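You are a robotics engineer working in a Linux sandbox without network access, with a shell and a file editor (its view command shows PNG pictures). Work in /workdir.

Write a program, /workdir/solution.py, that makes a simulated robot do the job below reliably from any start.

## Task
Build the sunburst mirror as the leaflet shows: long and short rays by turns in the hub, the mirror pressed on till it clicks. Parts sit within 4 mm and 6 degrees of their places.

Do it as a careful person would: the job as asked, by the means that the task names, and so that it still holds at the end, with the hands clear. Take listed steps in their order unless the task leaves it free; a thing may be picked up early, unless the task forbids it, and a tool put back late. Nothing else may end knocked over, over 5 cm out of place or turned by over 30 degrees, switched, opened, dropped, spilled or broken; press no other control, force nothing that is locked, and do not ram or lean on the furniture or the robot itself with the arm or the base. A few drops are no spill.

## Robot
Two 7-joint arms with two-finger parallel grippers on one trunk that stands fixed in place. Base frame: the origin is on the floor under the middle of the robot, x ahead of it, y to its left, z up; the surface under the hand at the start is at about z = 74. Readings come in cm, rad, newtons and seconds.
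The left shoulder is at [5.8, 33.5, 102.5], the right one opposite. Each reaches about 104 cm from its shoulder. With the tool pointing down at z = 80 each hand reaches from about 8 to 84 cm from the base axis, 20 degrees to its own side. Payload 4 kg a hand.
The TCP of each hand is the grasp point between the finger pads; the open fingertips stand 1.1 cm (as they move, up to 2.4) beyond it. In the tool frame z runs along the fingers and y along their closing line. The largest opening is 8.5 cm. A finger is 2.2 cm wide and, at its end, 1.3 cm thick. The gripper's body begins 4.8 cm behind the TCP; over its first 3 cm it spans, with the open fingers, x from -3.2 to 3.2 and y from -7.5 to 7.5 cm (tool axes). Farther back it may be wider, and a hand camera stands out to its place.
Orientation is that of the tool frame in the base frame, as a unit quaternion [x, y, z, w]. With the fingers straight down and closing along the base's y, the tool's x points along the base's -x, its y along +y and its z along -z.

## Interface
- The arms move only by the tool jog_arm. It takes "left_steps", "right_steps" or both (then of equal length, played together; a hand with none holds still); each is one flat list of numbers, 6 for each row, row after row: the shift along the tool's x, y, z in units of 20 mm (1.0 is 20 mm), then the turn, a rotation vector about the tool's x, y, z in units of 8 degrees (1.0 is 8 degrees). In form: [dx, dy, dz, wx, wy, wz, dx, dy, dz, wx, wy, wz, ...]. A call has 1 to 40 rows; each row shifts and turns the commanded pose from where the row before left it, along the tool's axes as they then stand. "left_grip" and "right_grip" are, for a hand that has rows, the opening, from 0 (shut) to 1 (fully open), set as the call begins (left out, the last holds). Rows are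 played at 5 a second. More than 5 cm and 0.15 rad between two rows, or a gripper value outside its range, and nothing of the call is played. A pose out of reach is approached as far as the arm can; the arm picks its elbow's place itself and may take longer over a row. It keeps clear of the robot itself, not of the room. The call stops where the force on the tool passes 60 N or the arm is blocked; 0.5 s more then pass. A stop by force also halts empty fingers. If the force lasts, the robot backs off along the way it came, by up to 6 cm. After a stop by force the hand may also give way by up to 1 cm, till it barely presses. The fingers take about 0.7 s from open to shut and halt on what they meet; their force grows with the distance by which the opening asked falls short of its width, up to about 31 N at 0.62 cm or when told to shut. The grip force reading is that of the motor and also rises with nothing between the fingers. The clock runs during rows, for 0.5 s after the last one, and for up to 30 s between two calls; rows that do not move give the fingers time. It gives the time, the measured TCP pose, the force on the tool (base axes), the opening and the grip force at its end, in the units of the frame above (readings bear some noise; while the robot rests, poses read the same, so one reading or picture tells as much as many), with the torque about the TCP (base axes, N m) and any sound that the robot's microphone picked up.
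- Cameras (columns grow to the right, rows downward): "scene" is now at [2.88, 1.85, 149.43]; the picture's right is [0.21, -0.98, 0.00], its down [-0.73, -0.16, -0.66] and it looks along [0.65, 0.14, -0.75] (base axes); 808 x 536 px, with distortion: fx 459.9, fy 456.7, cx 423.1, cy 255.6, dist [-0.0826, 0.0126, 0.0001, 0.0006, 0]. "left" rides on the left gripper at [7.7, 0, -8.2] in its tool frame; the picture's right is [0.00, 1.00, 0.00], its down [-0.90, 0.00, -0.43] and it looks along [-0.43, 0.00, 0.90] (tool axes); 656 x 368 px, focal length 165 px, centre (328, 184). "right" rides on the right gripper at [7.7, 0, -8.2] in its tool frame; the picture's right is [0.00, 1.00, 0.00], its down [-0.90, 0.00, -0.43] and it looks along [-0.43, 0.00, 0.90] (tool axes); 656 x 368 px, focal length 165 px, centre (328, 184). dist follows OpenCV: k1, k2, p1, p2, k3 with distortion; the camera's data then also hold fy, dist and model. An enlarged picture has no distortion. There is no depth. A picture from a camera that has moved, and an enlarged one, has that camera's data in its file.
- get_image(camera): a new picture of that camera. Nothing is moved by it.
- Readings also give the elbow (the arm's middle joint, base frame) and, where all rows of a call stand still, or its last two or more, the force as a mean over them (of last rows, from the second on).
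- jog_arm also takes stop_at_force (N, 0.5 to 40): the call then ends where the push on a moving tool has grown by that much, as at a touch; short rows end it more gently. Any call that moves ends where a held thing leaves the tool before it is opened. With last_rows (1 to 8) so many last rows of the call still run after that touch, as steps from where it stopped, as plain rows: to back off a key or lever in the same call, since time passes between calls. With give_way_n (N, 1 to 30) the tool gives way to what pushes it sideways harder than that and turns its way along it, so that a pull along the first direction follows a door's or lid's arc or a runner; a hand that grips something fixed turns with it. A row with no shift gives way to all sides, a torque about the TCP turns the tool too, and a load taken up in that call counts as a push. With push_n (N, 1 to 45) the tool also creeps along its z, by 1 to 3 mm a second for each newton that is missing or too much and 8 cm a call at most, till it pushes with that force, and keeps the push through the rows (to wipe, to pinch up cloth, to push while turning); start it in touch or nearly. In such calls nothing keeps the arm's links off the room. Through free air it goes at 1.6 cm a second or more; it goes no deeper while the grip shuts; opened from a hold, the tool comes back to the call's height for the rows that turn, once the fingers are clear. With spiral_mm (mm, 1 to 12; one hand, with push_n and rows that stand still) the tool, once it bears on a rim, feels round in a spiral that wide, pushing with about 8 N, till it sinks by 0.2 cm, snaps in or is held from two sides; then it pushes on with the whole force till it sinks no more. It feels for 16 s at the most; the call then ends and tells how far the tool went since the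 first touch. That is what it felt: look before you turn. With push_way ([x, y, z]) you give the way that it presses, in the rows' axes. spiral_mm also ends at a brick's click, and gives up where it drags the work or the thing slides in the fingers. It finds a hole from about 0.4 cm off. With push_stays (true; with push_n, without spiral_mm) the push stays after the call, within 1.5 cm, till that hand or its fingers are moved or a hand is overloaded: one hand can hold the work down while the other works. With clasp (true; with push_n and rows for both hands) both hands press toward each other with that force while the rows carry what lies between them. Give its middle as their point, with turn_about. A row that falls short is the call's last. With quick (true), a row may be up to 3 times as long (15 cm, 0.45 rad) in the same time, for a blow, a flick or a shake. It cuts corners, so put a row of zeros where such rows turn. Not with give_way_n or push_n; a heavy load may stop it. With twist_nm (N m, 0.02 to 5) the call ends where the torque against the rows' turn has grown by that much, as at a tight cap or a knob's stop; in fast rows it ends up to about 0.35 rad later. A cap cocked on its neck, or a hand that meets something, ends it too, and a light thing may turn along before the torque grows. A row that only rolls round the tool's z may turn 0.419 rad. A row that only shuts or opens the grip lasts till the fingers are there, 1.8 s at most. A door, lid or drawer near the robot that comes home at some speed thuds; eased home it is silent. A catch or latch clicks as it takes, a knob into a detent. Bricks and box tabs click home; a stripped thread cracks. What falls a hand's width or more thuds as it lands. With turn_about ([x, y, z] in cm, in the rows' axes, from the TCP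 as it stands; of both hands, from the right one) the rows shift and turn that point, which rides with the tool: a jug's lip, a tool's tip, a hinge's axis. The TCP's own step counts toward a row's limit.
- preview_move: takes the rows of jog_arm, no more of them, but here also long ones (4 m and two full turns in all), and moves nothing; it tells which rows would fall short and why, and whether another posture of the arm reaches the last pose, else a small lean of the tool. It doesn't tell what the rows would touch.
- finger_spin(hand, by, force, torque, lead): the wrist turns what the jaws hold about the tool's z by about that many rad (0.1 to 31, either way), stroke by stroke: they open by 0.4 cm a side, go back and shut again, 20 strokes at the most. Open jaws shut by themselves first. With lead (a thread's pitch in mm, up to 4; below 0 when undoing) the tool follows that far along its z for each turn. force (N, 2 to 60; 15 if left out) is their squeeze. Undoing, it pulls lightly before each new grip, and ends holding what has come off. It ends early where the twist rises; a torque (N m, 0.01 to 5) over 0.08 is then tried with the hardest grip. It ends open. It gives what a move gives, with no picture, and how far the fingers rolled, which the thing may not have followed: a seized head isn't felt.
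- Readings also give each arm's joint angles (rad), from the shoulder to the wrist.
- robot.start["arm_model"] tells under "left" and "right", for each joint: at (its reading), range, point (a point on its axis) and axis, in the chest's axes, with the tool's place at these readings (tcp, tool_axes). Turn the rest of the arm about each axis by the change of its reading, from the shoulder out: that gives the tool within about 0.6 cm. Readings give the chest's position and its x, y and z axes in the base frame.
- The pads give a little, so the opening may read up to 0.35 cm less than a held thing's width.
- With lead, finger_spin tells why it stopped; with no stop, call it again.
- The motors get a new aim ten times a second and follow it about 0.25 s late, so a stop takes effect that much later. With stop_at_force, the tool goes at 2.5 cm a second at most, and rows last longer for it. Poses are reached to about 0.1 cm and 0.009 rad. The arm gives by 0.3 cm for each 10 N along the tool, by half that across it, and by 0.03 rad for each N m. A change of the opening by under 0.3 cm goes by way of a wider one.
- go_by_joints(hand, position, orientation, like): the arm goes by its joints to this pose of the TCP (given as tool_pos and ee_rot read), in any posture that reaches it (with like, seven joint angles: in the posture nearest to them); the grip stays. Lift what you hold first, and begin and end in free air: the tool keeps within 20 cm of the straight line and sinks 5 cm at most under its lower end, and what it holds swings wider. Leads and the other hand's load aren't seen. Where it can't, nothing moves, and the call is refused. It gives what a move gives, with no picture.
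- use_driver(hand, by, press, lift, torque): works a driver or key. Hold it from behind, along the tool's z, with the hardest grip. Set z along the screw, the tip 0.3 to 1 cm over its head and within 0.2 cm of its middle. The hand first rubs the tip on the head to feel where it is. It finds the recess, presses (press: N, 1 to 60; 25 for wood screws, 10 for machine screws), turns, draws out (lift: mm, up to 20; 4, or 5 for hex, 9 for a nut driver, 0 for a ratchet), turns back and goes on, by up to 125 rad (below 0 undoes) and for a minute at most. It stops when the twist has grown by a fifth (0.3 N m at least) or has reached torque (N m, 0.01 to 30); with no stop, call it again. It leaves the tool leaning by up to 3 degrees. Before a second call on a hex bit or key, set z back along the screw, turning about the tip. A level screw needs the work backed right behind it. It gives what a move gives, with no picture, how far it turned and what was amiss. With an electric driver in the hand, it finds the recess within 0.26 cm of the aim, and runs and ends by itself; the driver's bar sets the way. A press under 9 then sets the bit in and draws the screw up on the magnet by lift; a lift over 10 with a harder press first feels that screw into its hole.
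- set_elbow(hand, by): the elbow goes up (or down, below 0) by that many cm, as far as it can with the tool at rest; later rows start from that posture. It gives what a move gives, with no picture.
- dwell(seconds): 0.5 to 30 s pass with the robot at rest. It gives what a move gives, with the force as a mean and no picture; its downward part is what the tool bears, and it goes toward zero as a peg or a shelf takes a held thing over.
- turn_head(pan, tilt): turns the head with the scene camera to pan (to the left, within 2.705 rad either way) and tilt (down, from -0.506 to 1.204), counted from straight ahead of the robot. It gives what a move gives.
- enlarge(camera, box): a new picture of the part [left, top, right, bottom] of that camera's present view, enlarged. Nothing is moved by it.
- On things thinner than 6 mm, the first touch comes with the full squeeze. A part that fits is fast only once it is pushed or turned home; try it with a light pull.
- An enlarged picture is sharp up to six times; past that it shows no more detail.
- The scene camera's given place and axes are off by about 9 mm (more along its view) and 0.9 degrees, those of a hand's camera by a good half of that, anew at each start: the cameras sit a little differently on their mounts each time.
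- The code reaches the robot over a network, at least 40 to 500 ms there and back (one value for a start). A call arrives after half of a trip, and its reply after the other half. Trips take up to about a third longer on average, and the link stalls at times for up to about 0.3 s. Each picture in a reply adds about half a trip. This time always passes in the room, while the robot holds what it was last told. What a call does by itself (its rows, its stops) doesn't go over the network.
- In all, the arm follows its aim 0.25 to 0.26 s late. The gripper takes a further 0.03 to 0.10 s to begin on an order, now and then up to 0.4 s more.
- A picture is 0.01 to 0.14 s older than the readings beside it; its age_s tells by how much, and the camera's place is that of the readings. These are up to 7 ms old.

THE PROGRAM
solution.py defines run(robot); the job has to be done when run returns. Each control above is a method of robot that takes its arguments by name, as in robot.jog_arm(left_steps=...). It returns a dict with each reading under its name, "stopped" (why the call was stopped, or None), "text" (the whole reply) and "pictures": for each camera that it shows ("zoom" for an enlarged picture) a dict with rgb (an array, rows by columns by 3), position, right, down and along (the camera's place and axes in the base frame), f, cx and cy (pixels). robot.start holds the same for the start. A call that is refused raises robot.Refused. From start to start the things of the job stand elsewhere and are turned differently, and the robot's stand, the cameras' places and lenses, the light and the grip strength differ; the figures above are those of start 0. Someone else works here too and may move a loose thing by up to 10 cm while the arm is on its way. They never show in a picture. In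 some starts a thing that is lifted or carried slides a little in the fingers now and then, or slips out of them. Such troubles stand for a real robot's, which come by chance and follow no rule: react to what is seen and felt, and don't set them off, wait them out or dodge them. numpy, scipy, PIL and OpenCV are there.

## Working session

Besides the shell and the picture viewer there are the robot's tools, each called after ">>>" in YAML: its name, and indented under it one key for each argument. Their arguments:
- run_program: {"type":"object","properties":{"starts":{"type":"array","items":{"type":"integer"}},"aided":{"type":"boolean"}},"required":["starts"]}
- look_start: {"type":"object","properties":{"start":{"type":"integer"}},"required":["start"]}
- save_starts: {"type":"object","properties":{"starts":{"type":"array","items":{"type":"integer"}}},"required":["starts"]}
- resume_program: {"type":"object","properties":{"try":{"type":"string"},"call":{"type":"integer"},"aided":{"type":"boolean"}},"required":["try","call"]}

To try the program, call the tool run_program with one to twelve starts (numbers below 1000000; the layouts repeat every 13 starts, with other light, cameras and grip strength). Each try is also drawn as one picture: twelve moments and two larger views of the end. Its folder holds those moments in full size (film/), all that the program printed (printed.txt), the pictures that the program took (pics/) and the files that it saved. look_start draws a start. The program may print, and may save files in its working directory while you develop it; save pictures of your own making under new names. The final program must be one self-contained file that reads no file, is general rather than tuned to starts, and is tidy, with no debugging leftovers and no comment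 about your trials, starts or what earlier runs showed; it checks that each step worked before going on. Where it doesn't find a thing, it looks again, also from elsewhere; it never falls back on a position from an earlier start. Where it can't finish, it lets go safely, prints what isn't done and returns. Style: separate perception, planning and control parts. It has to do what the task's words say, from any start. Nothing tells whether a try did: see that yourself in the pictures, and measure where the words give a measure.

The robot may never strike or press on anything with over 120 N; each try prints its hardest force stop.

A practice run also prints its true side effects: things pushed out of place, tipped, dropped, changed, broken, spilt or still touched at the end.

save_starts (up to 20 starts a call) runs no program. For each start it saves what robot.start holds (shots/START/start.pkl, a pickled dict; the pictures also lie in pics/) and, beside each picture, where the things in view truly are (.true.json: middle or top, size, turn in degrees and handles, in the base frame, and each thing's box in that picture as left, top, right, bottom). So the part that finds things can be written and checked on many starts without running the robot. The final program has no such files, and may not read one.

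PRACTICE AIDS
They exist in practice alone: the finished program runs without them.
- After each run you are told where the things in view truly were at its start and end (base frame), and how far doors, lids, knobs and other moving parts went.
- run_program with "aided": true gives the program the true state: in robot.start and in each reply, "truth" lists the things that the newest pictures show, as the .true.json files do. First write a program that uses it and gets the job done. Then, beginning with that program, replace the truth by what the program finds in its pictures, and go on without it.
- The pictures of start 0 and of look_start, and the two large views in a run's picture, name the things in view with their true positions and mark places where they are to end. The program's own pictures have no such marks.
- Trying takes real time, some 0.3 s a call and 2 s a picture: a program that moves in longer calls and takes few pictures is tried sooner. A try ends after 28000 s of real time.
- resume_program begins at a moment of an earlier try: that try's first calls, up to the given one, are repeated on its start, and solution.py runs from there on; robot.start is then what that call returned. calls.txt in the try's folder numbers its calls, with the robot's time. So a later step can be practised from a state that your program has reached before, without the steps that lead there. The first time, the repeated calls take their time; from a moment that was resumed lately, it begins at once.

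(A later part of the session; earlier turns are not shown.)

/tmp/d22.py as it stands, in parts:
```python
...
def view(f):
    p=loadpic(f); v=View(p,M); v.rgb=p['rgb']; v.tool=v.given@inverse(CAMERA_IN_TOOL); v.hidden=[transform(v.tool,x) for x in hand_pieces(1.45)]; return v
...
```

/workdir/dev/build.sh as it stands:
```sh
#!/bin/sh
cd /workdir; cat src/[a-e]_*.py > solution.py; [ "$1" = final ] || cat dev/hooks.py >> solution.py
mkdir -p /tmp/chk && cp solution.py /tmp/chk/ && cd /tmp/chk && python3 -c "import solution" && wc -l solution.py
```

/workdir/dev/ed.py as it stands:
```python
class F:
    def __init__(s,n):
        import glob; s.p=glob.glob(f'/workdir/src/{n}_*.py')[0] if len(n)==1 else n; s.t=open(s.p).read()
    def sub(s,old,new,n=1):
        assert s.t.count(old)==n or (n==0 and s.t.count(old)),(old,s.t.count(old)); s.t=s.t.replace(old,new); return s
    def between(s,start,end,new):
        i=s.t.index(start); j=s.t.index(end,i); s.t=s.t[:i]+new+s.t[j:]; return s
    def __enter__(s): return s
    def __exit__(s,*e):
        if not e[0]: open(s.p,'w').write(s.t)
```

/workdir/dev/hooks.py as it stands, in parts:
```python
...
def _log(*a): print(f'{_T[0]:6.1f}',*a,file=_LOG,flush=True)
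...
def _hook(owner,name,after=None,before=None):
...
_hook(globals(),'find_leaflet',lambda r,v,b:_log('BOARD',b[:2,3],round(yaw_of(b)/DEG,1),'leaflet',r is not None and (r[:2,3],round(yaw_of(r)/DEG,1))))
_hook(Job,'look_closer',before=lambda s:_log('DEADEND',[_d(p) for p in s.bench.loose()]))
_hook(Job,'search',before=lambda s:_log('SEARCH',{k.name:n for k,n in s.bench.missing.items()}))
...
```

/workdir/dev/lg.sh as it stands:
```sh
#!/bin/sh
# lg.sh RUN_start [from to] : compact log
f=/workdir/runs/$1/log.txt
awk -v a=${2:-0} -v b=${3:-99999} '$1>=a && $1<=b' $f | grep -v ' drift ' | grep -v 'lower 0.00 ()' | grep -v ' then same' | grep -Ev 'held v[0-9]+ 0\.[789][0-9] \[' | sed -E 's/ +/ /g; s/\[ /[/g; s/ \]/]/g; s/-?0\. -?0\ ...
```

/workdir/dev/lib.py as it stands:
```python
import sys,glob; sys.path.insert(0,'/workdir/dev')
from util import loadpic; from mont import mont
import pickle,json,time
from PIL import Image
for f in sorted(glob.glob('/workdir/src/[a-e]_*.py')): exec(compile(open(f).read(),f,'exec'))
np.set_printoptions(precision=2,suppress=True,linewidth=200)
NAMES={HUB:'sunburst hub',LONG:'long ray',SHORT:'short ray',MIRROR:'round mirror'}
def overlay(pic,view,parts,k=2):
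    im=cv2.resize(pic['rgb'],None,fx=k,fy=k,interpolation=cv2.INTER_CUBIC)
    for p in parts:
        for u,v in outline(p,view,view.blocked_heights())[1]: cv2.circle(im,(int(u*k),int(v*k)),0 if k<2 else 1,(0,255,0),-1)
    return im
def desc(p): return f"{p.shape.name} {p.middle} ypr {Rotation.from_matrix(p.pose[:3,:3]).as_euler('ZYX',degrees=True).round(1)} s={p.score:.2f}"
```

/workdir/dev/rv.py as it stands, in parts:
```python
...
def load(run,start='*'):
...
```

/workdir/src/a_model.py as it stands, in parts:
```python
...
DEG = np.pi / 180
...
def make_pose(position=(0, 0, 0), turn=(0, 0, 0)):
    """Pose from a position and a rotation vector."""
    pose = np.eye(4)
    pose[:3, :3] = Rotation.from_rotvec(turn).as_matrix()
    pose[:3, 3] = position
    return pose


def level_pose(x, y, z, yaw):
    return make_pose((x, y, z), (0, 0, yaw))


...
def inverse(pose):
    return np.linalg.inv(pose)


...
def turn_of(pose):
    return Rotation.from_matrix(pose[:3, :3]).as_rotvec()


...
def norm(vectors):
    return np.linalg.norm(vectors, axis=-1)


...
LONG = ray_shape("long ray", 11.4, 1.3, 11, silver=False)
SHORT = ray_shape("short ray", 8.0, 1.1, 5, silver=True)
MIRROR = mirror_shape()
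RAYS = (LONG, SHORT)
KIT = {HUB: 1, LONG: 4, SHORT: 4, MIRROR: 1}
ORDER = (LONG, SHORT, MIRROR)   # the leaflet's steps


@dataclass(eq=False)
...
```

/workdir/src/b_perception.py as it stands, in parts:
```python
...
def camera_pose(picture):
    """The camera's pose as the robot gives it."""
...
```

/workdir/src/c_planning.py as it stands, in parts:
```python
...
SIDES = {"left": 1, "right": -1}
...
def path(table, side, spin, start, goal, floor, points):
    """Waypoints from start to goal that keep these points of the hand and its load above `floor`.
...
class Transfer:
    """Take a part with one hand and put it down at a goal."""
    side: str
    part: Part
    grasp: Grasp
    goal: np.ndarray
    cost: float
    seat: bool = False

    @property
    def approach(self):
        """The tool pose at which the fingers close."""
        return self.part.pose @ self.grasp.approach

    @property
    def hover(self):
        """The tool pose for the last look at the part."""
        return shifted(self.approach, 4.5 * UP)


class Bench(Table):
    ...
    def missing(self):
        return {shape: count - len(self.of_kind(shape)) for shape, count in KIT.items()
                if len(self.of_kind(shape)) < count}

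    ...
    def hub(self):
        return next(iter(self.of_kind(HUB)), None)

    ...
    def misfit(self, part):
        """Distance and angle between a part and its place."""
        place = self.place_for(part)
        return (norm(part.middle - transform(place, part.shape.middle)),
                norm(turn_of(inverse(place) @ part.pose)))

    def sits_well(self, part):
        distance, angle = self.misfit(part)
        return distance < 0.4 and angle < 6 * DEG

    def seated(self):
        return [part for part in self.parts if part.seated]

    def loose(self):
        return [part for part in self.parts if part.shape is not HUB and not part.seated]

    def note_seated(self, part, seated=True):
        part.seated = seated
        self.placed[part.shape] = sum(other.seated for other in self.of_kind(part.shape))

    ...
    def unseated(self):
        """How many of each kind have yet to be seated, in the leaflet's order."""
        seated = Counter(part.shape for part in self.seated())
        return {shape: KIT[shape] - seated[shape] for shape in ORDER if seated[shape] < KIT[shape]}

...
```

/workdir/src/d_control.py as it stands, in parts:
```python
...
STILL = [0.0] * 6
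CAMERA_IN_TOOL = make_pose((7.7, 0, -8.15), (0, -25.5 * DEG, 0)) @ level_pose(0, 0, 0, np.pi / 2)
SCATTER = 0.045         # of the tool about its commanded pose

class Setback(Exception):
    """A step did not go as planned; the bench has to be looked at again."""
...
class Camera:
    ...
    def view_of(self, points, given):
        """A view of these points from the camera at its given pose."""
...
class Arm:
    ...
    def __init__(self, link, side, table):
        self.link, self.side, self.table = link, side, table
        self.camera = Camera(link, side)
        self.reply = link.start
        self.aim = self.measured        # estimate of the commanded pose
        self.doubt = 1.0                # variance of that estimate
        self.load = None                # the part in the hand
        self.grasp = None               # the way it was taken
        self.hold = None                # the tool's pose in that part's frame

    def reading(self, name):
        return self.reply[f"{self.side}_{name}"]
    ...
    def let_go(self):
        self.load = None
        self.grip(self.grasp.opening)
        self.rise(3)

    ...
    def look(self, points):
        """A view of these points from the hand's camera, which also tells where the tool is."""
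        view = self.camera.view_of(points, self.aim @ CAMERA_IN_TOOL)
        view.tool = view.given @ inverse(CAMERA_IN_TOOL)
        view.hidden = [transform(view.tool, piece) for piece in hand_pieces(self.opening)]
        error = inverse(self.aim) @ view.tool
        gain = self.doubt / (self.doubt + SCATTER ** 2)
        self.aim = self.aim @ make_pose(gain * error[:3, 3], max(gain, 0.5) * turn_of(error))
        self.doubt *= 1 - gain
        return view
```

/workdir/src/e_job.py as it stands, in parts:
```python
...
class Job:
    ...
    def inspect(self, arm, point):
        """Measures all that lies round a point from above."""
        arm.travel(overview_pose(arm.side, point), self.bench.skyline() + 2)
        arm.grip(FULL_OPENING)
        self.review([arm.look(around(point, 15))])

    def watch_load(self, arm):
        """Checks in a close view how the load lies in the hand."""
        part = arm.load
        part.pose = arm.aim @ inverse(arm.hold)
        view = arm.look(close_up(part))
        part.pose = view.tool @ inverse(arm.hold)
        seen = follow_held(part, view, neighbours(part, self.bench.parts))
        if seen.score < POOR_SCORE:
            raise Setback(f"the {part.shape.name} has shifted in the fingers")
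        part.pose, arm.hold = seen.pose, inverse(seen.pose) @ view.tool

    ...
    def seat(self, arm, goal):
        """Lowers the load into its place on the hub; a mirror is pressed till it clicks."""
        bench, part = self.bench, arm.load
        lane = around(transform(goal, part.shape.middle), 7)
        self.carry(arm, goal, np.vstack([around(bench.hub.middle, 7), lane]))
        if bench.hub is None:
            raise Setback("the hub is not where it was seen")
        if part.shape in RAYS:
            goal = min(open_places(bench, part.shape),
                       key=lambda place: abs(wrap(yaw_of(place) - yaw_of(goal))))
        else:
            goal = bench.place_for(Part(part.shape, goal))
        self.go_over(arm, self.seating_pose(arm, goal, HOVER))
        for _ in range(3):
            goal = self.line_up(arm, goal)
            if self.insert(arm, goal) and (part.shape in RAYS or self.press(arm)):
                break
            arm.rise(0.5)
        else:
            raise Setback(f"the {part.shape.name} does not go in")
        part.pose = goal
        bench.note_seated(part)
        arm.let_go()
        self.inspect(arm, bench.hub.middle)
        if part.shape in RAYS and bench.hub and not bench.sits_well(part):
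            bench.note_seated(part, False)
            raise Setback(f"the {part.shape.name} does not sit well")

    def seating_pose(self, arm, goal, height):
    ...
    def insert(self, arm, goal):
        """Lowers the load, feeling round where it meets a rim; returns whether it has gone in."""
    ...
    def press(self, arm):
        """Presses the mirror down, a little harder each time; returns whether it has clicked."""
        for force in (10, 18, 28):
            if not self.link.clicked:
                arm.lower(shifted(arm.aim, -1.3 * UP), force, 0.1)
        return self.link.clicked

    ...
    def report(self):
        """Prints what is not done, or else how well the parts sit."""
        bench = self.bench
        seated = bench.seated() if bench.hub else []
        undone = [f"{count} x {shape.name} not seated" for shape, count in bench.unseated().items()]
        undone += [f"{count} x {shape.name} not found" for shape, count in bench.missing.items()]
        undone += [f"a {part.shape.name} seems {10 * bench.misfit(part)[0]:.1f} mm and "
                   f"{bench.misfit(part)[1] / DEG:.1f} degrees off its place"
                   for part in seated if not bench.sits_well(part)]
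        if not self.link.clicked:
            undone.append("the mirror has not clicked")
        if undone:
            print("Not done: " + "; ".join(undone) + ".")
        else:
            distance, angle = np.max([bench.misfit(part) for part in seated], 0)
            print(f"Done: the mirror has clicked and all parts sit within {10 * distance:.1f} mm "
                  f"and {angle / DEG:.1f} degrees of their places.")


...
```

```bash
cd /workdir && cat > /tmp/cm.py <<'E'
exec(open('/workdir/dev/lib.py').read())
rows=[]
for f in sorted(glob.glob('shots/*/start.pkl'),key=lambda f:int(f.split('/')[1])):
    s=pickle.load(open(f,'rb')); r=[int(f.split('/')[1])]
    for side in SIDES:
        T=make_pose(s[side+'_tool_pos'],Rotation.from_quat(s[side+'_ee_rot']).as_rotvec())
        E=inverse(T)@camera_pose(s['pictures'][side])@inverse(CAMERA_IN_TOOL)
        r+=list(E[:3,3])+list(turn_of(E)/DEG)
    rows.append(r)
R=np.array(rows); print(len(R)); print('mean',R[:,1:].mean(0)); print('std',R[:,1:].std(0)); print('max',abs(R[:,1:]).max(0)); print(R[R[:,0]==209])
E
python3 /tmp/cm.py; for d in runs/026_start20[79] runs/023_start4[0349] runs/022_start3[245]; do echo $d $(grep -c drift $d/log.txt) $(grep "took" $d/log.txt | sed -E 's/.*off //' | head -4); done
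```

```text
54
mean [-0.02  0.   -0.05 -0.01  0.01  0.01 -0.01  0.    0.06 -0.02  0.02 -0.01]
std [0.07 0.05 0.08 0.06 0.06 0.07 0.05 0.05 0.06 0.06 0.07 0.07]
max [0.27 0.09 0.39 0.15 0.14 0.21 0.23 0.11 0.45 0.18 0.17 0.18]
[[209.    -0.27  -0.02   0.39   0.05   0.02  -0.02  -0.04   0.03   0.05   0.04   0.01  -0.02]]
runs/026_start207 34 [ 0.06 0.01 -0.02] [0.1 0.02 0.18] [-0.26 0.01 0. ] [-0.01 0.02 0.26]
runs/026_start209 130 [-0.08 -0. 0.49] [0.02 0.01 0.38] [-0.08 0.01 0.38] [-0.4 -0.12 0.41]
runs/023_start40 24 [-0.14 -0.01 -0.19] [ 0.2 -0. -0.02] [-0.18 0. 0.08] [ 0.06 -0.15 -0.12]
runs/023_start43 15 [-0.04 0. 0.08] [-0.14 0. -0.14] [ 0.07 -0.01 -0.33] [-0.21 0. 0.03]
runs/023_start44 4 [ 0.04 -0.01 -0.1 ] [ 0.03 -0.02 0.06] [-0.12 -0.02 -0.04] [-0.05 0.11 0.07]
runs/023_start49 4 [-0. -0.01 -0.05] [0.04 0.02 0.06] [-0.13 -0. -0.08] [-0.04 -0.08 0.07]
runs/022_start32 4 [-0.08 0. 0.01] [ 0.04 0.02 -0.02] [-0.07 0.01 0.07] [ 0.09 0.01 -0.05]
runs/022_start34 14 [-0.02 -0. -0.21] [-0.18 -0.01 -0.04] [-0.08 0. -0.01] [ 0.04 0.05 -0.05]
runs/022_start35 6 [ 0.02 0.04 -0.07] [-0.04 0.03 -0.03] [ 0.02 0.1 -0.01] [-0.02 0.01 0.1 ]
```

```bash
cd /workdir && cat >> /tmp/cm.py <<'E'
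for r in R:
    if max(norm(r[1:4]),norm(r[7:10]))>0.2: print(int(r[0]),r[1:4],r[7:10])
print(np.sort(np.r_[norm(R[:,1:4]),norm(R[:,7:10])])[::-6])
s=pickle.load(open('shots/209/start.pkl','rb')); print(s.keys()); print({k:v for k,v in s['pictures']['left'].items() if k!='rgb'}); print(s['text'][:1500])
E
python3 /tmp/cm.py | tail -n +6; cat shots/209/pics/000_left.json; cat start0/pics/000_left.json
```

```text
113 [-0.04 -0.07 -0.05] [-0.23  0.03  0.45]
125 [-0.15 -0.08  0.26] [-0.03 -0.01  0.01]
209 [-0.27 -0.02  0.39] [-0.04  0.03  0.05]
[0.51 0.14 0.13 0.12 0.12 0.11 0.11 0.1  0.09 0.09 0.09 0.08 0.08 0.08 0.07 0.07 0.06 0.06]
dict_keys(['stopped', 'text', 'time_s', 'left_tool_pos', 'left_ee_rot', 'left_force', 'left_torque', 'left_gripper_width', 'left_grip_force', 'left_joint angles', 'left_elbow', 'right_tool_pos', 'right_ee_rot', 'right_force', 'right_torque', 'right_gripper_width', 'right_grip_force', 'right_joint angles', 'right_elbow', 'chest position', 'chest axes', 'head pan, tilt', 'pictures', 'arm_model'])
{'position': array([ 34.15,  19.59, 117.3 ]), 'right': array([-0.,  1., -0.]), 'down': array([0.9 , 0.  , 0.43]), 'along': array([ 0.43, -0.  , -0.9 ]), 'f': 164.7, 'cx': 328.0, 'cy': 184.0, 'age_s': 0.028}
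time_s: 0.0
left_tool_pos: [41.58, 19.61, 109.54]
left_ee_rot: [0.0, 1.0, 0.0, 0.0]
left_force: [0.6, 0.2, -0.3]
left_torque: [-0.02, 0.05, 0.0]
left_gripper_width: 8.54
left_grip_force: 0.1
left_joint angles: [-0.55, 0.468, -1.408, 1.494, 0.461, 1.567, 2.299]
left_elbow: [20.86, 43.24, 140.14]
right_tool_pos: [42.83, -16.71, 108.72]
right_ee_rot: [0.0, 1.0, 0.0, 0.0]
right_force: [-0.1, -0.6, 0.2]
right_torque: [0.01, -0.02, 0.03]
right_gripper_width: 8.51
right_grip_force: 0.1
right_joint angles: [-0.161, 0.304, -0.791, 1.459, 0.216, 1.468, 2.513]
right_elbow: [17.89, -35.69, 142.77]
chest position: [-0.0, 0.0, 102.47]
chest axes: [[1.0, 0.0, 0.0], [0.0, 1.0, 0.0], [0.0, 0.0, 1.0]]
head pan, tilt: [0.168, 0.876]
{"position": [34.15, 19.59, 117.3], "right": [-0.0003, 1.0, -0.0009], "down": [0.9027, 0.0006, 0.4302], "along": [0.4302, -0.0006, -0.9027], "f": 164.7, "cx": 328.0, "cy": 184.0, "age_s": 0.028}{"position": [34.07, 19.39, 116.02], "right": [0.0, 1.0, -0.0007], "down": [0.902, 0.0004, 0.4316], "along": [0.4316, -0.0007, -0.902], "f": 164.7, "cx": 328.0, "cy": 184.0, "age_s": 0.047}
```

```bash
cd /workdir && cat > /tmp/e2.py <<'E'
import sys; sys.path.insert(0,'/workdir/dev')
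from ed import F
with F('d') as f:
    f.sub('''CAMERA_IN_TOOL = make_pose((7.7, 0, -8.15), (0, -25.5 * DEG, 0)) @ level_pose(0, 0, 0, np.pi / 2)
''','')
    f.sub('''        self.hold = None                # the tool's pose in that part's frame
''','''        self.hold = None                # the tool's pose in that part's frame
        self.camera_places = [inverse(self.measured) @ self.camera.first_pose]
''')
    f.sub('''    @property
    def opening(self):''','''    @property
    def camera_in_tool(self):
        """The camera's given pose on the hand, with the noise of the tool's readings averaged out."""
        places = np.array(self.camera_places)
        turn = Rotation.from_matrix(places[:, :3, :3]).mean()
        return make_pose(np.median(places[:, :3, 3], 0), turn.as_rotvec())

    @property
    def opening(self):''')
    f.sub('''        view = self.camera.view_of(points, self.aim @ CAMERA_IN_TOOL)
        view.tool = view.given @ inverse(CAMERA_IN_TOOL)
''','''        view = self.camera.view_of(points, self.aim @ self.camera_in_tool)
        self.camera_places.append(inverse(self.measured) @ view.given)
        view.tool = view.given @ inverse(self.camera_in_tool)
''')
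with F('e') as f:
    f.sub('''        arm.let_go()
        self.inspect(arm, bench.hub.middle)
        if part.shape in RAYS and bench.hub and not bench.sits_well(part):
            bench.note_seated(part, False)
            raise Setback(f"the {part.shape.name} does not sit well")
''','''        arm.let_go()
        self.check_work(arm)
''')
    f.sub('''        arm.let_go()
        self.inspect(arm, hub.middle)
''','''        arm.let_go()
        self.check_work(arm)
''')
    f.sub('''    def watch_load(self, arm):''','''    def check_work(self, arm):
        """Measures all that is seated; a ray that twice seems out of its place is to be seated anew."""
        bench = self.bench
        self.inspect(arm, bench.hub.middle)
        for part in bench.ill_seated():
            self.inspect(arm, part.middle)
        for part in [] if self.link.clicked else bench.ill_seated():
            bench.note_seated(part, False)
            raise Setback(f"a {part.shape.name} does not sit well")

    def watch_load(self, arm):''')
    f.between('''        seated = bench.seated() if bench.hub else []''','''        if not self.link.clicked:
            undone''','''        undone = [f"{count} x {shape.name} not seated" for shape, count in bench.unseated().items()]
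        undone += [f"{count} x {shape.name} not found" for shape, count in bench.missing.items()]
        undone += [f"a {part.shape.name} seems to be off its place" for part in bench.ill_seated()]
''')
    f.sub('''for part in seated], 0)''','''for part in bench.seated()], 0)''')
with F('c') as f:
    f.sub('''    def sits_well(self, part):
        distance, angle = self.misfit(part)
        return distance < 0.4 and angle < 6 * DEG

    def seated(self):
        return [part for part in self.parts if part.seated]
''','''    def seated(self):
        return [part for part in self.parts if part.seated]

    def ill_seated(self):
        """The seated parts that are farther from their places than the task allows."""
        return [part for part in self.seated() if self.hub and np.greater(self.misfit(part), TOLERANCE).any()]
''')
with F('a') as f:
    f.sub('''ORDER = (LONG, SHORT, MIRROR)   # the leaflet's steps
''','''ORDER = (LONG, SHORT, MIRROR)   # the leaflet's steps
TOLERANCE = (0.4, 6 * DEG)      # between a part and its place
''')
with F('/workdir/dev/hooks.py') as f:
    f.sub("_hook(Job,'look_closer'","_hook(Job,'report',before=lambda s:[_log('CAMERA',a.side,len(a.camera_places),a.camera_in_tool[:3,3],np.array(a.camera_places)[:,:3,3].std(0),np.median(np.array(a.camera_places)[:7,:3,3],0),turn_of(a.camera_in_tool)/DEG) for a in s.arms.values()])\n_hook(Job,'look_closer'")
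E
python3 /tmp/e2.py; grep -n "sits_well\|CAMERA_IN_TOOL" src/*.py; awk 'length>110 {print FILENAME":"FNR": "length}' src/*.py; dev/build.sh
```

```text
2080 solution.py
```

>>> run_program:
  starts: [209,113,125,220,221,222]

```text
start 209: the program ran to its end; ended at 710 s after 349 calls; force stops 0; side effects: none; picture: runs/028_start209/film.png
truly, at the start (base frame, cm): sunburst hub middle [65.7, 16.1, 75.9], turned 150.0 degrees; long ray middle [50.0, 27.7, 75.0], turned -76.0 degrees; short ray middle [53.0, -1.5, 75.0], turned 99.0 degrees; long ray middle [59.9, 35.7, 75.8], turned 100.0 degrees; short ray middle [61.3, -8.3, 75.8], turned 146.0 degrees; long ray middle [73.0, 34.2, 75.8], turned 92.0 degrees; short ray middle [74.0, -11.9, 75.8], turned 92.0 degrees; long ray middle [79.5, 21.3, 75.8], turned -87.0 degrees; short ray middle [78.4, -0.3, 75.8], turned 1.0 degrees; round mirror middle [59.8, -16.9, 75.6], turned 110.0 degrees
truly, at the end (base frame, cm): sunburst hub middle [65.7, 16.1, 75.9], turned 150.0 degrees; long ray middle [69.5, 22.6, 75.8], turned 59.0 degrees; short ray middle [64.1, 21.8, 75.8], turned 106.0 degrees; long ray middle [59.1, 19.9, 75.8], turned 149.0 degrees; short ray middle [67.1, 10.4, 75.8], turned -76.0 degrees; long ray middle [61.8, 9.5, 75.8], turned -121.0 degrees; short ray middle [60.0, 14.6, 75.8], turned -165.0 degrees; long ray middle [72.2, 12.2, 75.8], turned -30.0 degrees; short ray middle [71.3, 17.6, 75.8], turned 15.0 degrees; round mirror middle [65.7, 16.1, 77.1], turned 107.0 degrees
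Done: the mirror has clicked and all parts sit within 1.6 mm and 1.4 degrees of their places.

start 113: the program ran to its end; ended at 629 s after 355 calls; force stops 0; side effects: none; picture: runs/028_start113/film.png
truly, at the start (base frame, cm): sunburst hub middle [63.7, 9.2, 75.9], turned -40.0 degrees; long ray middle [56.5, 31.5, 75.8], turned 74.0 degrees; short ray middle [52.2, -9.0, 75.0], turned 99.0 degrees; long ray middle [66.0, 29.2, 75.8], turned 86.0 degrees; short ray middle [66.1, -14.6, 75.8], turned -94.0 degrees; long ray middle [75.2, 22.2, 75.8], turned 68.0 degrees; short ray middle [73.0, -14.6, 75.8], turned -88.0 degrees; long ray middle [94.3, 27.6, 75.0], turned -30.0 degrees; short ray middle [78.7, -11.6, 75.8], turned -98.0 degrees; round mirror middle [64.1, -26.3, 75.6], turned 113.0 degrees; sunburst mirror project board middle [69.5, 4.5, 74.4], turned -90.0 degrees
truly, at the end (base frame, cm): sunburst hub middle [63.6, 9.1, 75.9], turned -41.0 degrees; long ray middle [57.9, 14.0, 75.8], turned 139.0 degrees; short ray middle [63.2, 14.9, 75.8], turned 95.0 degrees; long ray middle [58.7, 3.3, 75.8], turned -130.0 degrees; short ray middle [57.7, 8.7, 75.8], turned -177.0 degrees; long ray middle [68.5, 14.8, 75.8], turned 50.0 degrees; short ray middle [64.1, 3.2, 75.8], turned -83.0 degrees; long ray middle [69.4, 4.1, 75.8], turned -40.0 degrees; short ray middle [69.4, 9.4, 75.8], turned 2.0 degrees; round mirror middle [63.6, 9.1, 77.1], turned 119.0 degrees
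Done: the mirror has clicked and all parts sit within 2.0 mm and 2.7 degrees of their places.

start 125: the program ran to its end; ended at 649 s after 358 calls; force stops 0; side effects: none; picture: runs/028_start125/film.png
truly, at the start (base frame, cm): sunburst hub middle [66.1, 30.5, 75.9], turned -158.0 degrees; long ray middle [57.2, 44.3, 75.8], turned -89.0 degrees; short ray middle [59.0, 0.4, 75.8], turned -87.0 degrees; long ray middle [62.9, 49.9, 75.8], turned -101.0 degrees; short ray middle [62.4, 7.8, 75.8], turned -6.0 degrees; long ray middle [73.6, 47.5, 75.8], turned -100.0 degrees; short ray middle [71.3, 4.5, 75.8], turned 134.0 degrees; long ray middle [82.6, 54.1, 75.7], turned 128.0 degrees; short ray middle [81.5, 5.6, 75.8], turned -17.0 degrees; round mirror middle [66.6, -3.8, 75.6], turned 87.0 degrees; sunburst mirror project board middle [69.5, 19.5, 74.4], turned -90.0 degrees
truly, at the end (base frame, cm): sunburst hub middle [66.2, 30.5, 75.9], turned -158.0 degrees; long ray middle [63.3, 37.6, 75.8], turned 112.0 degrees; short ray middle [68.4, 35.9, 75.8], turned 68.0 degrees; long ray middle [73.2, 33.3, 75.8], turned 21.0 degrees; short ray middle [63.9, 25.1, 75.8], turned -113.0 degrees; long ray middle [59.1, 27.7, 75.8], turned -158.0 degrees; short ray middle [60.7, 32.7, 75.8], turned 158.0 degrees; long ray middle [68.9, 23.5, 75.8], turned -70.0 degrees; short ray middle [71.5, 28.3, 75.8], turned -23.0 degrees; round mirror middle [66.2, 30.5, 77.1], turned 95.0 degrees
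Setback: the long ray has moved.
Done: the mirror has clicked and all parts sit within 1.4 mm and 1.7 degrees of their places.

start 220: the program ran to its end; ended at 720 s after 398 calls; force stops 0; side effects: none; picture: runs/028_start220/film.png
truly, at the start (base frame, cm): sunburst hub middle [69.5, -0.5, 75.9], turned -90.0 degrees; long ray middle [59.0, 27.5, 75.8], turned 79.0 degrees; short ray middle [61.1, -23.4, 75.8], turned -2.0 degrees; long ray middle [66.8, 12.2, 75.8], turned 5.0 degrees; short ray middle [64.3, -15.6, 75.8], turned 96.0 degrees; long ray middle [73.0, 24.2, 75.8], turned 92.0 degrees; short ray middle [72.8, -13.9, 75.8], turned -99.0 degrees; long ray middle [80.0, 27.3, 75.8], turned -89.0 degrees; short ray middle [76.5, -26.3, 75.8], turned 112.0 degrees; round mirror middle [65.0, -34.1, 75.6], turned 46.0 degrees; sunburst mirror project board middle [69.5, -0.5, 74.4], turned -90.0 degrees
truly, at the end (base frame, cm): sunburst hub middle [69.5, -0.5, 75.9], turned -90.0 degrees; long ray middle [61.9, -0.5, 75.8], turned 180.0 degrees; short ray middle [73.7, 3.6, 75.8], turned 45.0 degrees; long ray middle [69.5, 7.1, 75.8], turned 90.0 degrees; short ray middle [65.4, 3.7, 75.8], turned 135.0 degrees; long ray middle [77.1, -0.5, 75.8], turned 0.0 degrees; short ray middle [65.4, -4.7, 75.8], turned -136.0 degrees; long ray middle [69.5, -8.0, 75.8], turned -90.0 degrees; short ray middle [73.7, -4.7, 75.8], turned -45.0 degrees; round mirror middle [69.5, -0.5, 77.1], turned 46.0 degrees
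Setback: the long ray has moved.
Setback: the long ray slipped out of the left hand.
Done: the mirror has clicked and all parts sit within 1.8 mm and 0.7 degrees of their places.

start 221: the program ran to its end; ended at 786 s after 408 calls; force stops 0; side effects: none; picture: runs/028_start221/film.png
truly, at the start (base frame, cm): sunburst hub middle [66.3, 11.9, 75.9], turned -18.0 degrees; long ray middle [53.5, 27.1, 75.6], turned 117.0 degrees; short ray middle [56.1, 2.7, 75.8], turned -82.0 degrees; long ray middle [64.9, 32.9, 75.8], turned 105.0 degrees; short ray middle [65.8, -0.8, 75.8], turned 29.0 degrees; long ray middle [72.9, 27.7, 75.8], turned -112.0 degrees; short ray middle [73.5, -10.5, 75.8], turned -105.0 degrees; long ray middle [82.4, 43.3, 75.8], turned -77.0 degrees; short ray middle [82.2, -3.0, 75.8], turned 139.0 degrees; round mirror middle [62.9, -14.5, 75.6], turned -165.0 degrees; sunburst mirror project board middle [69.5, 14.5, 74.4], turned -90.0 degrees
truly, at the end (base frame, cm): sunburst hub middle [66.1, 12.1, 75.9], turned -18.0 degrees; long ray middle [72.9, 15.5, 75.8], turned 25.0 degrees; short ray middle [67.9, 17.7, 75.8], turned 72.0 degrees; long ray middle [62.6, 18.8, 75.8], turned 117.0 degrees; short ray middle [64.4, 6.5, 75.8], turned -106.0 degrees; long ray middle [69.6, 5.3, 75.8], turned -62.0 degrees; short ray middle [60.6, 13.9, 75.8], turned 162.0 degrees; long ray middle [59.5, 8.6, 75.8], turned -152.0 degrees; short ray middle [71.8, 10.3, 75.8], turned -17.0 degrees; round mirror middle [66.1, 12.1, 77.1], turned -179.0 degrees
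Done: the mirror has clicked and all parts sit within 2.2 mm and 2.2 degrees of their places.

start 222: the program ran to its end; ended at 626 s after 365 calls; force stops 0; side effects: none; picture: runs/028_start222/film.png
truly, at the start (base frame, cm): sunburst hub middle [65.7, 16.1, 75.9], turned 149.0 degrees; long ray middle [50.0, 27.7, 75.0], turned -76.0 degrees; short ray middle [53.0, -1.5, 75.0], turned 99.0 degrees; long ray middle [60.0, 35.7, 75.8], turned 100.0 degrees; short ray middle [61.3, -8.3, 75.8], turned 146.0 degrees; long ray middle [73.0, 34.2, 75.8], turned 92.0 degrees; short ray middle [74.0, -11.9, 75.8], turned 92.0 degrees; long ray middle [79.5, 21.3, 75.8], turned -87.0 degrees; short ray middle [78.4, -0.3, 75.8], turned 1.0 degrees; round mirror middle [59.8, -16.9, 75.6], turned 110.0 degrees; sunburst mirror project board middle [69.5, 9.5, 74.4], turned -90.0 degrees
truly, at the end (base frame, cm): sunburst hub middle [65.7, 16.1, 75.9], turned 150.0 degrees; long ray middle [69.5, 22.6, 75.8], turned 60.0 degrees; short ray middle [64.2, 21.8, 75.8], turned 104.0 degrees; long ray middle [59.2, 19.9, 75.8], turned 149.0 degrees; short ray middle [67.2, 10.4, 75.8], turned -76.0 degrees; long ray middle [61.9, 9.5, 75.8], turned -121.0 degrees; short ray middle [60.1, 14.6, 75.8], turned -166.0 degrees; long ray middle [72.3, 12.2, 75.8], turned -31.0 degrees; short ray middle [71.5, 17.6, 75.8], turned 15.0 degrees; round mirror middle [65.7, 16.1, 77.1], turned 107.0 degrees
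Setback: the long ray has moved.
Done: the mirror has clicked and all parts sit within 1.1 mm and 0.9 degrees of their places.
```

```bash
cd /workdir && for s in 209 113 125; do d=runs/028_start$s; echo $s drifts $(grep -c drift $d/log.txt); grep CAMERA $d/log.txt | sed -E 's/ +/ /g'; done; for s in 209 222 220 125; do echo $s; W=150 dev/lg.sh 028_start$s | grep -E "CAL|PLAN|SETBACK" | sed -E 's/grasp.*roll/roll/' | head -7 | cut -c1-125; done; grep -c "hub" runs/026_start209/log.txt; head -12 runs/026_start209/log.txt | grep -v drift | cut -c1-120; sed -n 1,22p runs/025_start209/calls.txt | tr '\n' ';'; echo; sed -n 1,22p runs/028_start209/calls.txt | tr '\n' ';'
```

```text
209 drifts 8
 709.2 CAMERA left 81 [ 7.52 0.01 -7.76] [0.06 0.04 0.03] [ 7.51 0. -7.76] [-19.98 -19.97 88.36]
 709.2 CAMERA right 15 [ 7.72 -0.02 -8.1 ] [0.04 0.03 0.02] [ 7.69 -0.02 -8.1 ] [-20.04 -19.96 88.37]
113 drifts 2
 628.1 CAMERA left 53 [ 7.71 -0.01 -8.2 ] [0.05 0.04 0.02] [ 7.73 0. -8.2 ] [-19.98 -19.99 88.42]
 628.1 CAMERA right 46 [ 7.52 0.01 -7.74] [0.03 0.03 0.02] [ 7.52 0.01 -7.73] [-20.02 -20. 88.42]
125 drifts 10
 648.5 CAMERA left 92 [ 7.54 0.02 -7.89] [0.04 0.04 0.02] [ 7.54 0.02 -7.88] [-19.96 -20.02 88.47]
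 648.5 CAMERA right 6 [ 7.71 0.01 -8.12] [0.02 0.03 0.01] [ 7.71 0.01 -8.12] [-19.94 -20.04 88.45]
209
 63.6 CAL hub [65.72 16.04 75.8] [15. ] 0.86 [-0.02 0.05 -1.73] [-0.17 0.08 -0.15]
 121.8 CAL hub [65.74 16.12 75.8] [15. ] 0.87 [-0.27 -0.22 -0.74] [-0.29 0.36 -0.28]
 149.4 PLAN v22 left long [49.96 27.78 74.7] [-76. ] 0.96 -> seat [69.56 22.68 75.5] 60 cost 0.0 roll 0.00
 236.5 PLAN v34 left long [59.95 35.79 75.5] [100. ] 0.92 -> seat [59.19 19.87 75.5] 150 cost 0.0 roll 0.00
 287.8 PLAN v45 left long [73.15 34.15 75.5] [92. ] 0.91 -> seat [61.91 9.45 75.5] -120 cost 0.0 roll 0.00
 345.9 PLAN v56 left long [79.53 21.37 75.5] [-87. ] 0.91 -> seat [72.31 12.18 75.5] -30 cost 3.0 roll 0.12
 403.0 PLAN v67 left short [61.28 -8.35 75.5] [145. ] 0.92 -> seat [67.24 10.32 75.5] -75 cost 0.3 roll 0.00
222
 57.5 CAL hub [65.62 16.13 75.8] [15. ] 0.90 [0.04 -0.48 -0.08] [-0.07 -0.24 -0.28]
 109.4 CAL hub [65.66 16.04 75.8] [14. ] 0.93 [0.39 0.13 0.52] [0.1 -0.18 0.64]
 132.9 PLAN v22 left long [49.86 27.75 74.7] [-76. ] 0.96 -> seat [69.42 22.6 75.5] 59 cost 0.0 roll 0.00
 198.8 PLAN v34 left long [59.86 35.75 75.5] [99. ] 0.94 -> seat [59.07 19.98 75.5] 150 cost 0.0 roll 0.00
 244.0 PLAN v45 left long [72.97 34.22 75.5] [92. ] 0.91 -> seat [61.8 9.56 75.5] -120 cost 0.0 roll 0.00
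 254.2 SETBACK <run_path>.Setback: the long ray has moved
 259.0 PLAN v49 left long [81.11 36.34 75.5] [131. ] 0.88 -> seat [61.8 9.56 75.5] -120 cost 0.9 roll 0.00
220
 58.4 CAL hub [69.55 -0.56 75.8] [-0. ] 0.84 [0.11 0.29 -0.27] [-0.48 0.52 0.34]
 109.7 CAL hub [69.55 -0.47 75.8] [-0. ] 0.88 [0.26 0.46 0.69] [-0.58 0.11 0.29]
 132.3 PLAN v22 left long [59.03 27.56 75.5] [79. ] 0.91 -> seat [61.89 -0.5 75.5] 180 cost 0.0 roll 0.00
 192.9 PLAN v33 left long [66.83 12.21 75.5] [5. ] 0.89 -> seat [69.54 6.99 75.5] 90 cost 0.4 roll 0.00
 244.9 PLAN v44 left long [73.13 24.17 75.5] [92. ] 0.93 -> seat [77.17 -0.6 75.5] 0 cost 2.1 roll 0.00
 255.5 SETBACK <run_path>.Setback: the long ray has moved
 261.0 PLAN v48 left long [63.51 22.78 75.5] [70. ] 0.93 -> seat [77.17 -0.6 75.5] 0 cost 1.3 roll 0.00
125
 59.9 CAL hub [66.12 30.46 75.8] [22. ] 0.91 [-0.45 0.32 -1.59] [0.12 -0.18 0.]
 109.0 CAL short [58.99 0.42 75.5] [-87. ] 0.77 [-0.51 -0.42 -0.01] [-0.23 0.04 -0.42]
 130.2 PLAN v22 left long [57.16 44.35 75.5] [-88. ] 0.94 -> seat [63.29 37.56 75.5] 112 cost 0.0 roll 0.00
 151.6 SETBACK <run_path>.Setback: the long ray has moved
 154.9 PLAN v26 left long [62.86 49.91 75.5] [-101. ] 0.85 -> seat [73.16 33.3 75.5] 22 cost 0.2 roll 0.00
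 211.3 PLAN v37 left long [59.5 40.24 75.5] [-92. ] 0.95 -> seat [63.35 37.53 75.5] 112 cost 0.2 roll 0.00
 261.1 PLAN v48 left long [73.64 47.36 75.5] [-100. ] 0.91 -> seat [59.07 27.64 75.5] -158 cost 0.2 roll 0.00
34
   7.5    ! go_by_joints right [] [-0.3, 0.2, -0.6]
  15.6    ! go_by_joints right [] [-0.7, 0.0, 0.6]
  16.9 BOARD [70.03  8.56] 0.2 leaflet (array([90.03, 10.47]), np.float64(-0.3))
  59.8 CAL hub [65.72 16.02 75.8 ] [15.  0. -0.] 0.86 [-0.05  0.12 -1.68] [ 0.03  0.19 -0.15]
  59.8   review [4] +long  [73.03 34.19 75.5 ] [92.  0.  0.] 0.93; +long  [59.93 35.72 75.5 ] [100.   0.   0.] 0.90; +sh
 114.0 CAL hub [65.74 16.11 75.8 ] [15.  0. -0.] 0.85 [-0.27 -0.25 -0.75] [-0.39  0.34 -0.21]
 114.0   review [11] +long  [49.88 27.78 74.7 ] [-76.   0.  -0.] 0.75; +short [78.44 -0.26 75.5 ] [ 1. -0. -0.] 0.95; +s
1 7.5 s go_by_joints;2 15.6 s go_by_joints;3 16.9 s turn_head;4 17.2 s get_image;5 17.6 s enlarge;6 18.2 s enlarge;7 19.3 s enlarge;8 19.8 s enlarge;9 31.1 s jog_arm;10 32.3 s jog_arm;11 35.7 s jog_arm;12 36.0 s enlarge;13 42.2 s jog_arm;14 43.6 s jog_arm;15 43.9 s enlarge;16 52.2 s jog_arm;17 53.6 s jog_arm;18 54.9 s turn_head;19 55.1 s get_image;20 55.6 s enlarge;21 56.1 s enlarge;22 57.3 s enlarge;
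1 7.5 s go_by_joints;2 15.7 s go_by_joints;3 17.0 s turn_head;4 17.3 s get_image;5 17.7 s enlarge;6 18.3 s enlarge;7 19.5 s enlarge;8 20.0 s enlarge;9 32.1 s jog_arm;10 33.3 s jog_arm;11 36.7 s jog_arm;12 37.0 s enlarge;13 43.2 s jog_arm;14 43.4 s enlarge;15 50.7 s jog_arm;16 51.0 s enlarge;17 56.0 s jog_arm;18 56.3 s enlarge;19 63.6 s jog_arm;20 63.9 s enlarge;21 76.0 s jog_arm;22 76.2 s enlarge;
```

>>> resume_program:
  try: "025_start209"
  call: 17

```text
start 209: the program ran to its end; ended at 838 s after 407 calls; force stops 0; side effects: none; picture: runs/029_start209/film.png
truly, at the start (base frame, cm): sunburst hub middle [65.7, 16.1, 75.9], turned 150.0 degrees; long ray middle [50.0, 27.7, 75.0], turned -76.0 degrees; short ray middle [53.0, -1.5, 75.0], turned 99.0 degrees; long ray middle [59.9, 35.7, 75.8], turned 100.0 degrees; short ray middle [61.3, -8.3, 75.8], turned 146.0 degrees; long ray middle [73.0, 34.2, 75.8], turned 92.0 degrees; short ray middle [74.0, -11.9, 75.8], turned 92.0 degrees; long ray middle [79.5, 21.3, 75.8], turned -87.0 degrees; short ray middle [78.4, -0.3, 75.8], turned 1.0 degrees; round mirror middle [59.8, -16.9, 75.6], turned 110.0 degrees
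truly, at the end (base frame, cm): sunburst hub middle [72.8, 18.3, 75.9], turned 154.0 degrees; long ray middle [66.0, 21.8, 75.8], turned 152.0 degrees; short ray middle [67.2, 16.5, 75.8], turned -161.0 degrees; long ray middle [69.4, 11.6, 75.8], turned -118.0 degrees; short ray middle [70.9, 24.0, 75.8], turned 108.0 degrees; long ray middle [79.6, 15.0, 75.8], turned -26.0 degrees; short ray middle [74.7, 12.7, 75.8], turned -72.0 degrees; long ray middle [76.1, 25.2, 75.8], turned 64.0 degrees; short ray middle [78.3, 20.2, 75.8], turned 19.0 degrees; round mirror middle [72.8, 18.3, 77.1], turned 110.0 degrees
Done: the mirror has clicked and all parts sit within 2.0 mm and 2.5 degrees of their places.
```

```bash
cd /workdir && cat > /tmp/e3.py <<'E'
import sys; sys.path.insert(0,'/workdir/dev')
from ed import F
with F('c') as f:
    f.between('''    def ill_seated(self):''','''    def loose(self):''','''    def ill_seated(self, tolerance=TOLERANCE):
        """The seated parts that are too far from their places."""
        return [part for part in self.seated() if self.hub and np.greater(self.misfit(part), tolerance).any()]

''')
with F('e') as f:
    f.sub('''                bench.parts.remove(surplus)
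''','''                bench.parts.remove(surplus)
        for part in bench.ill_seated(SCENE_TOLERANCE):
            bench.note_seated(part, False)
''')
    f.sub('''HOVER = 1.45 ''','''SCENE_TOLERANCE = (1.5, 20 * DEG)   # beyond this, it can tell that a part has left its place
HOVER = 1.45 ''')
E
python3 /tmp/e3.py; dev/build.sh
```

```text
2083 solution.py
```

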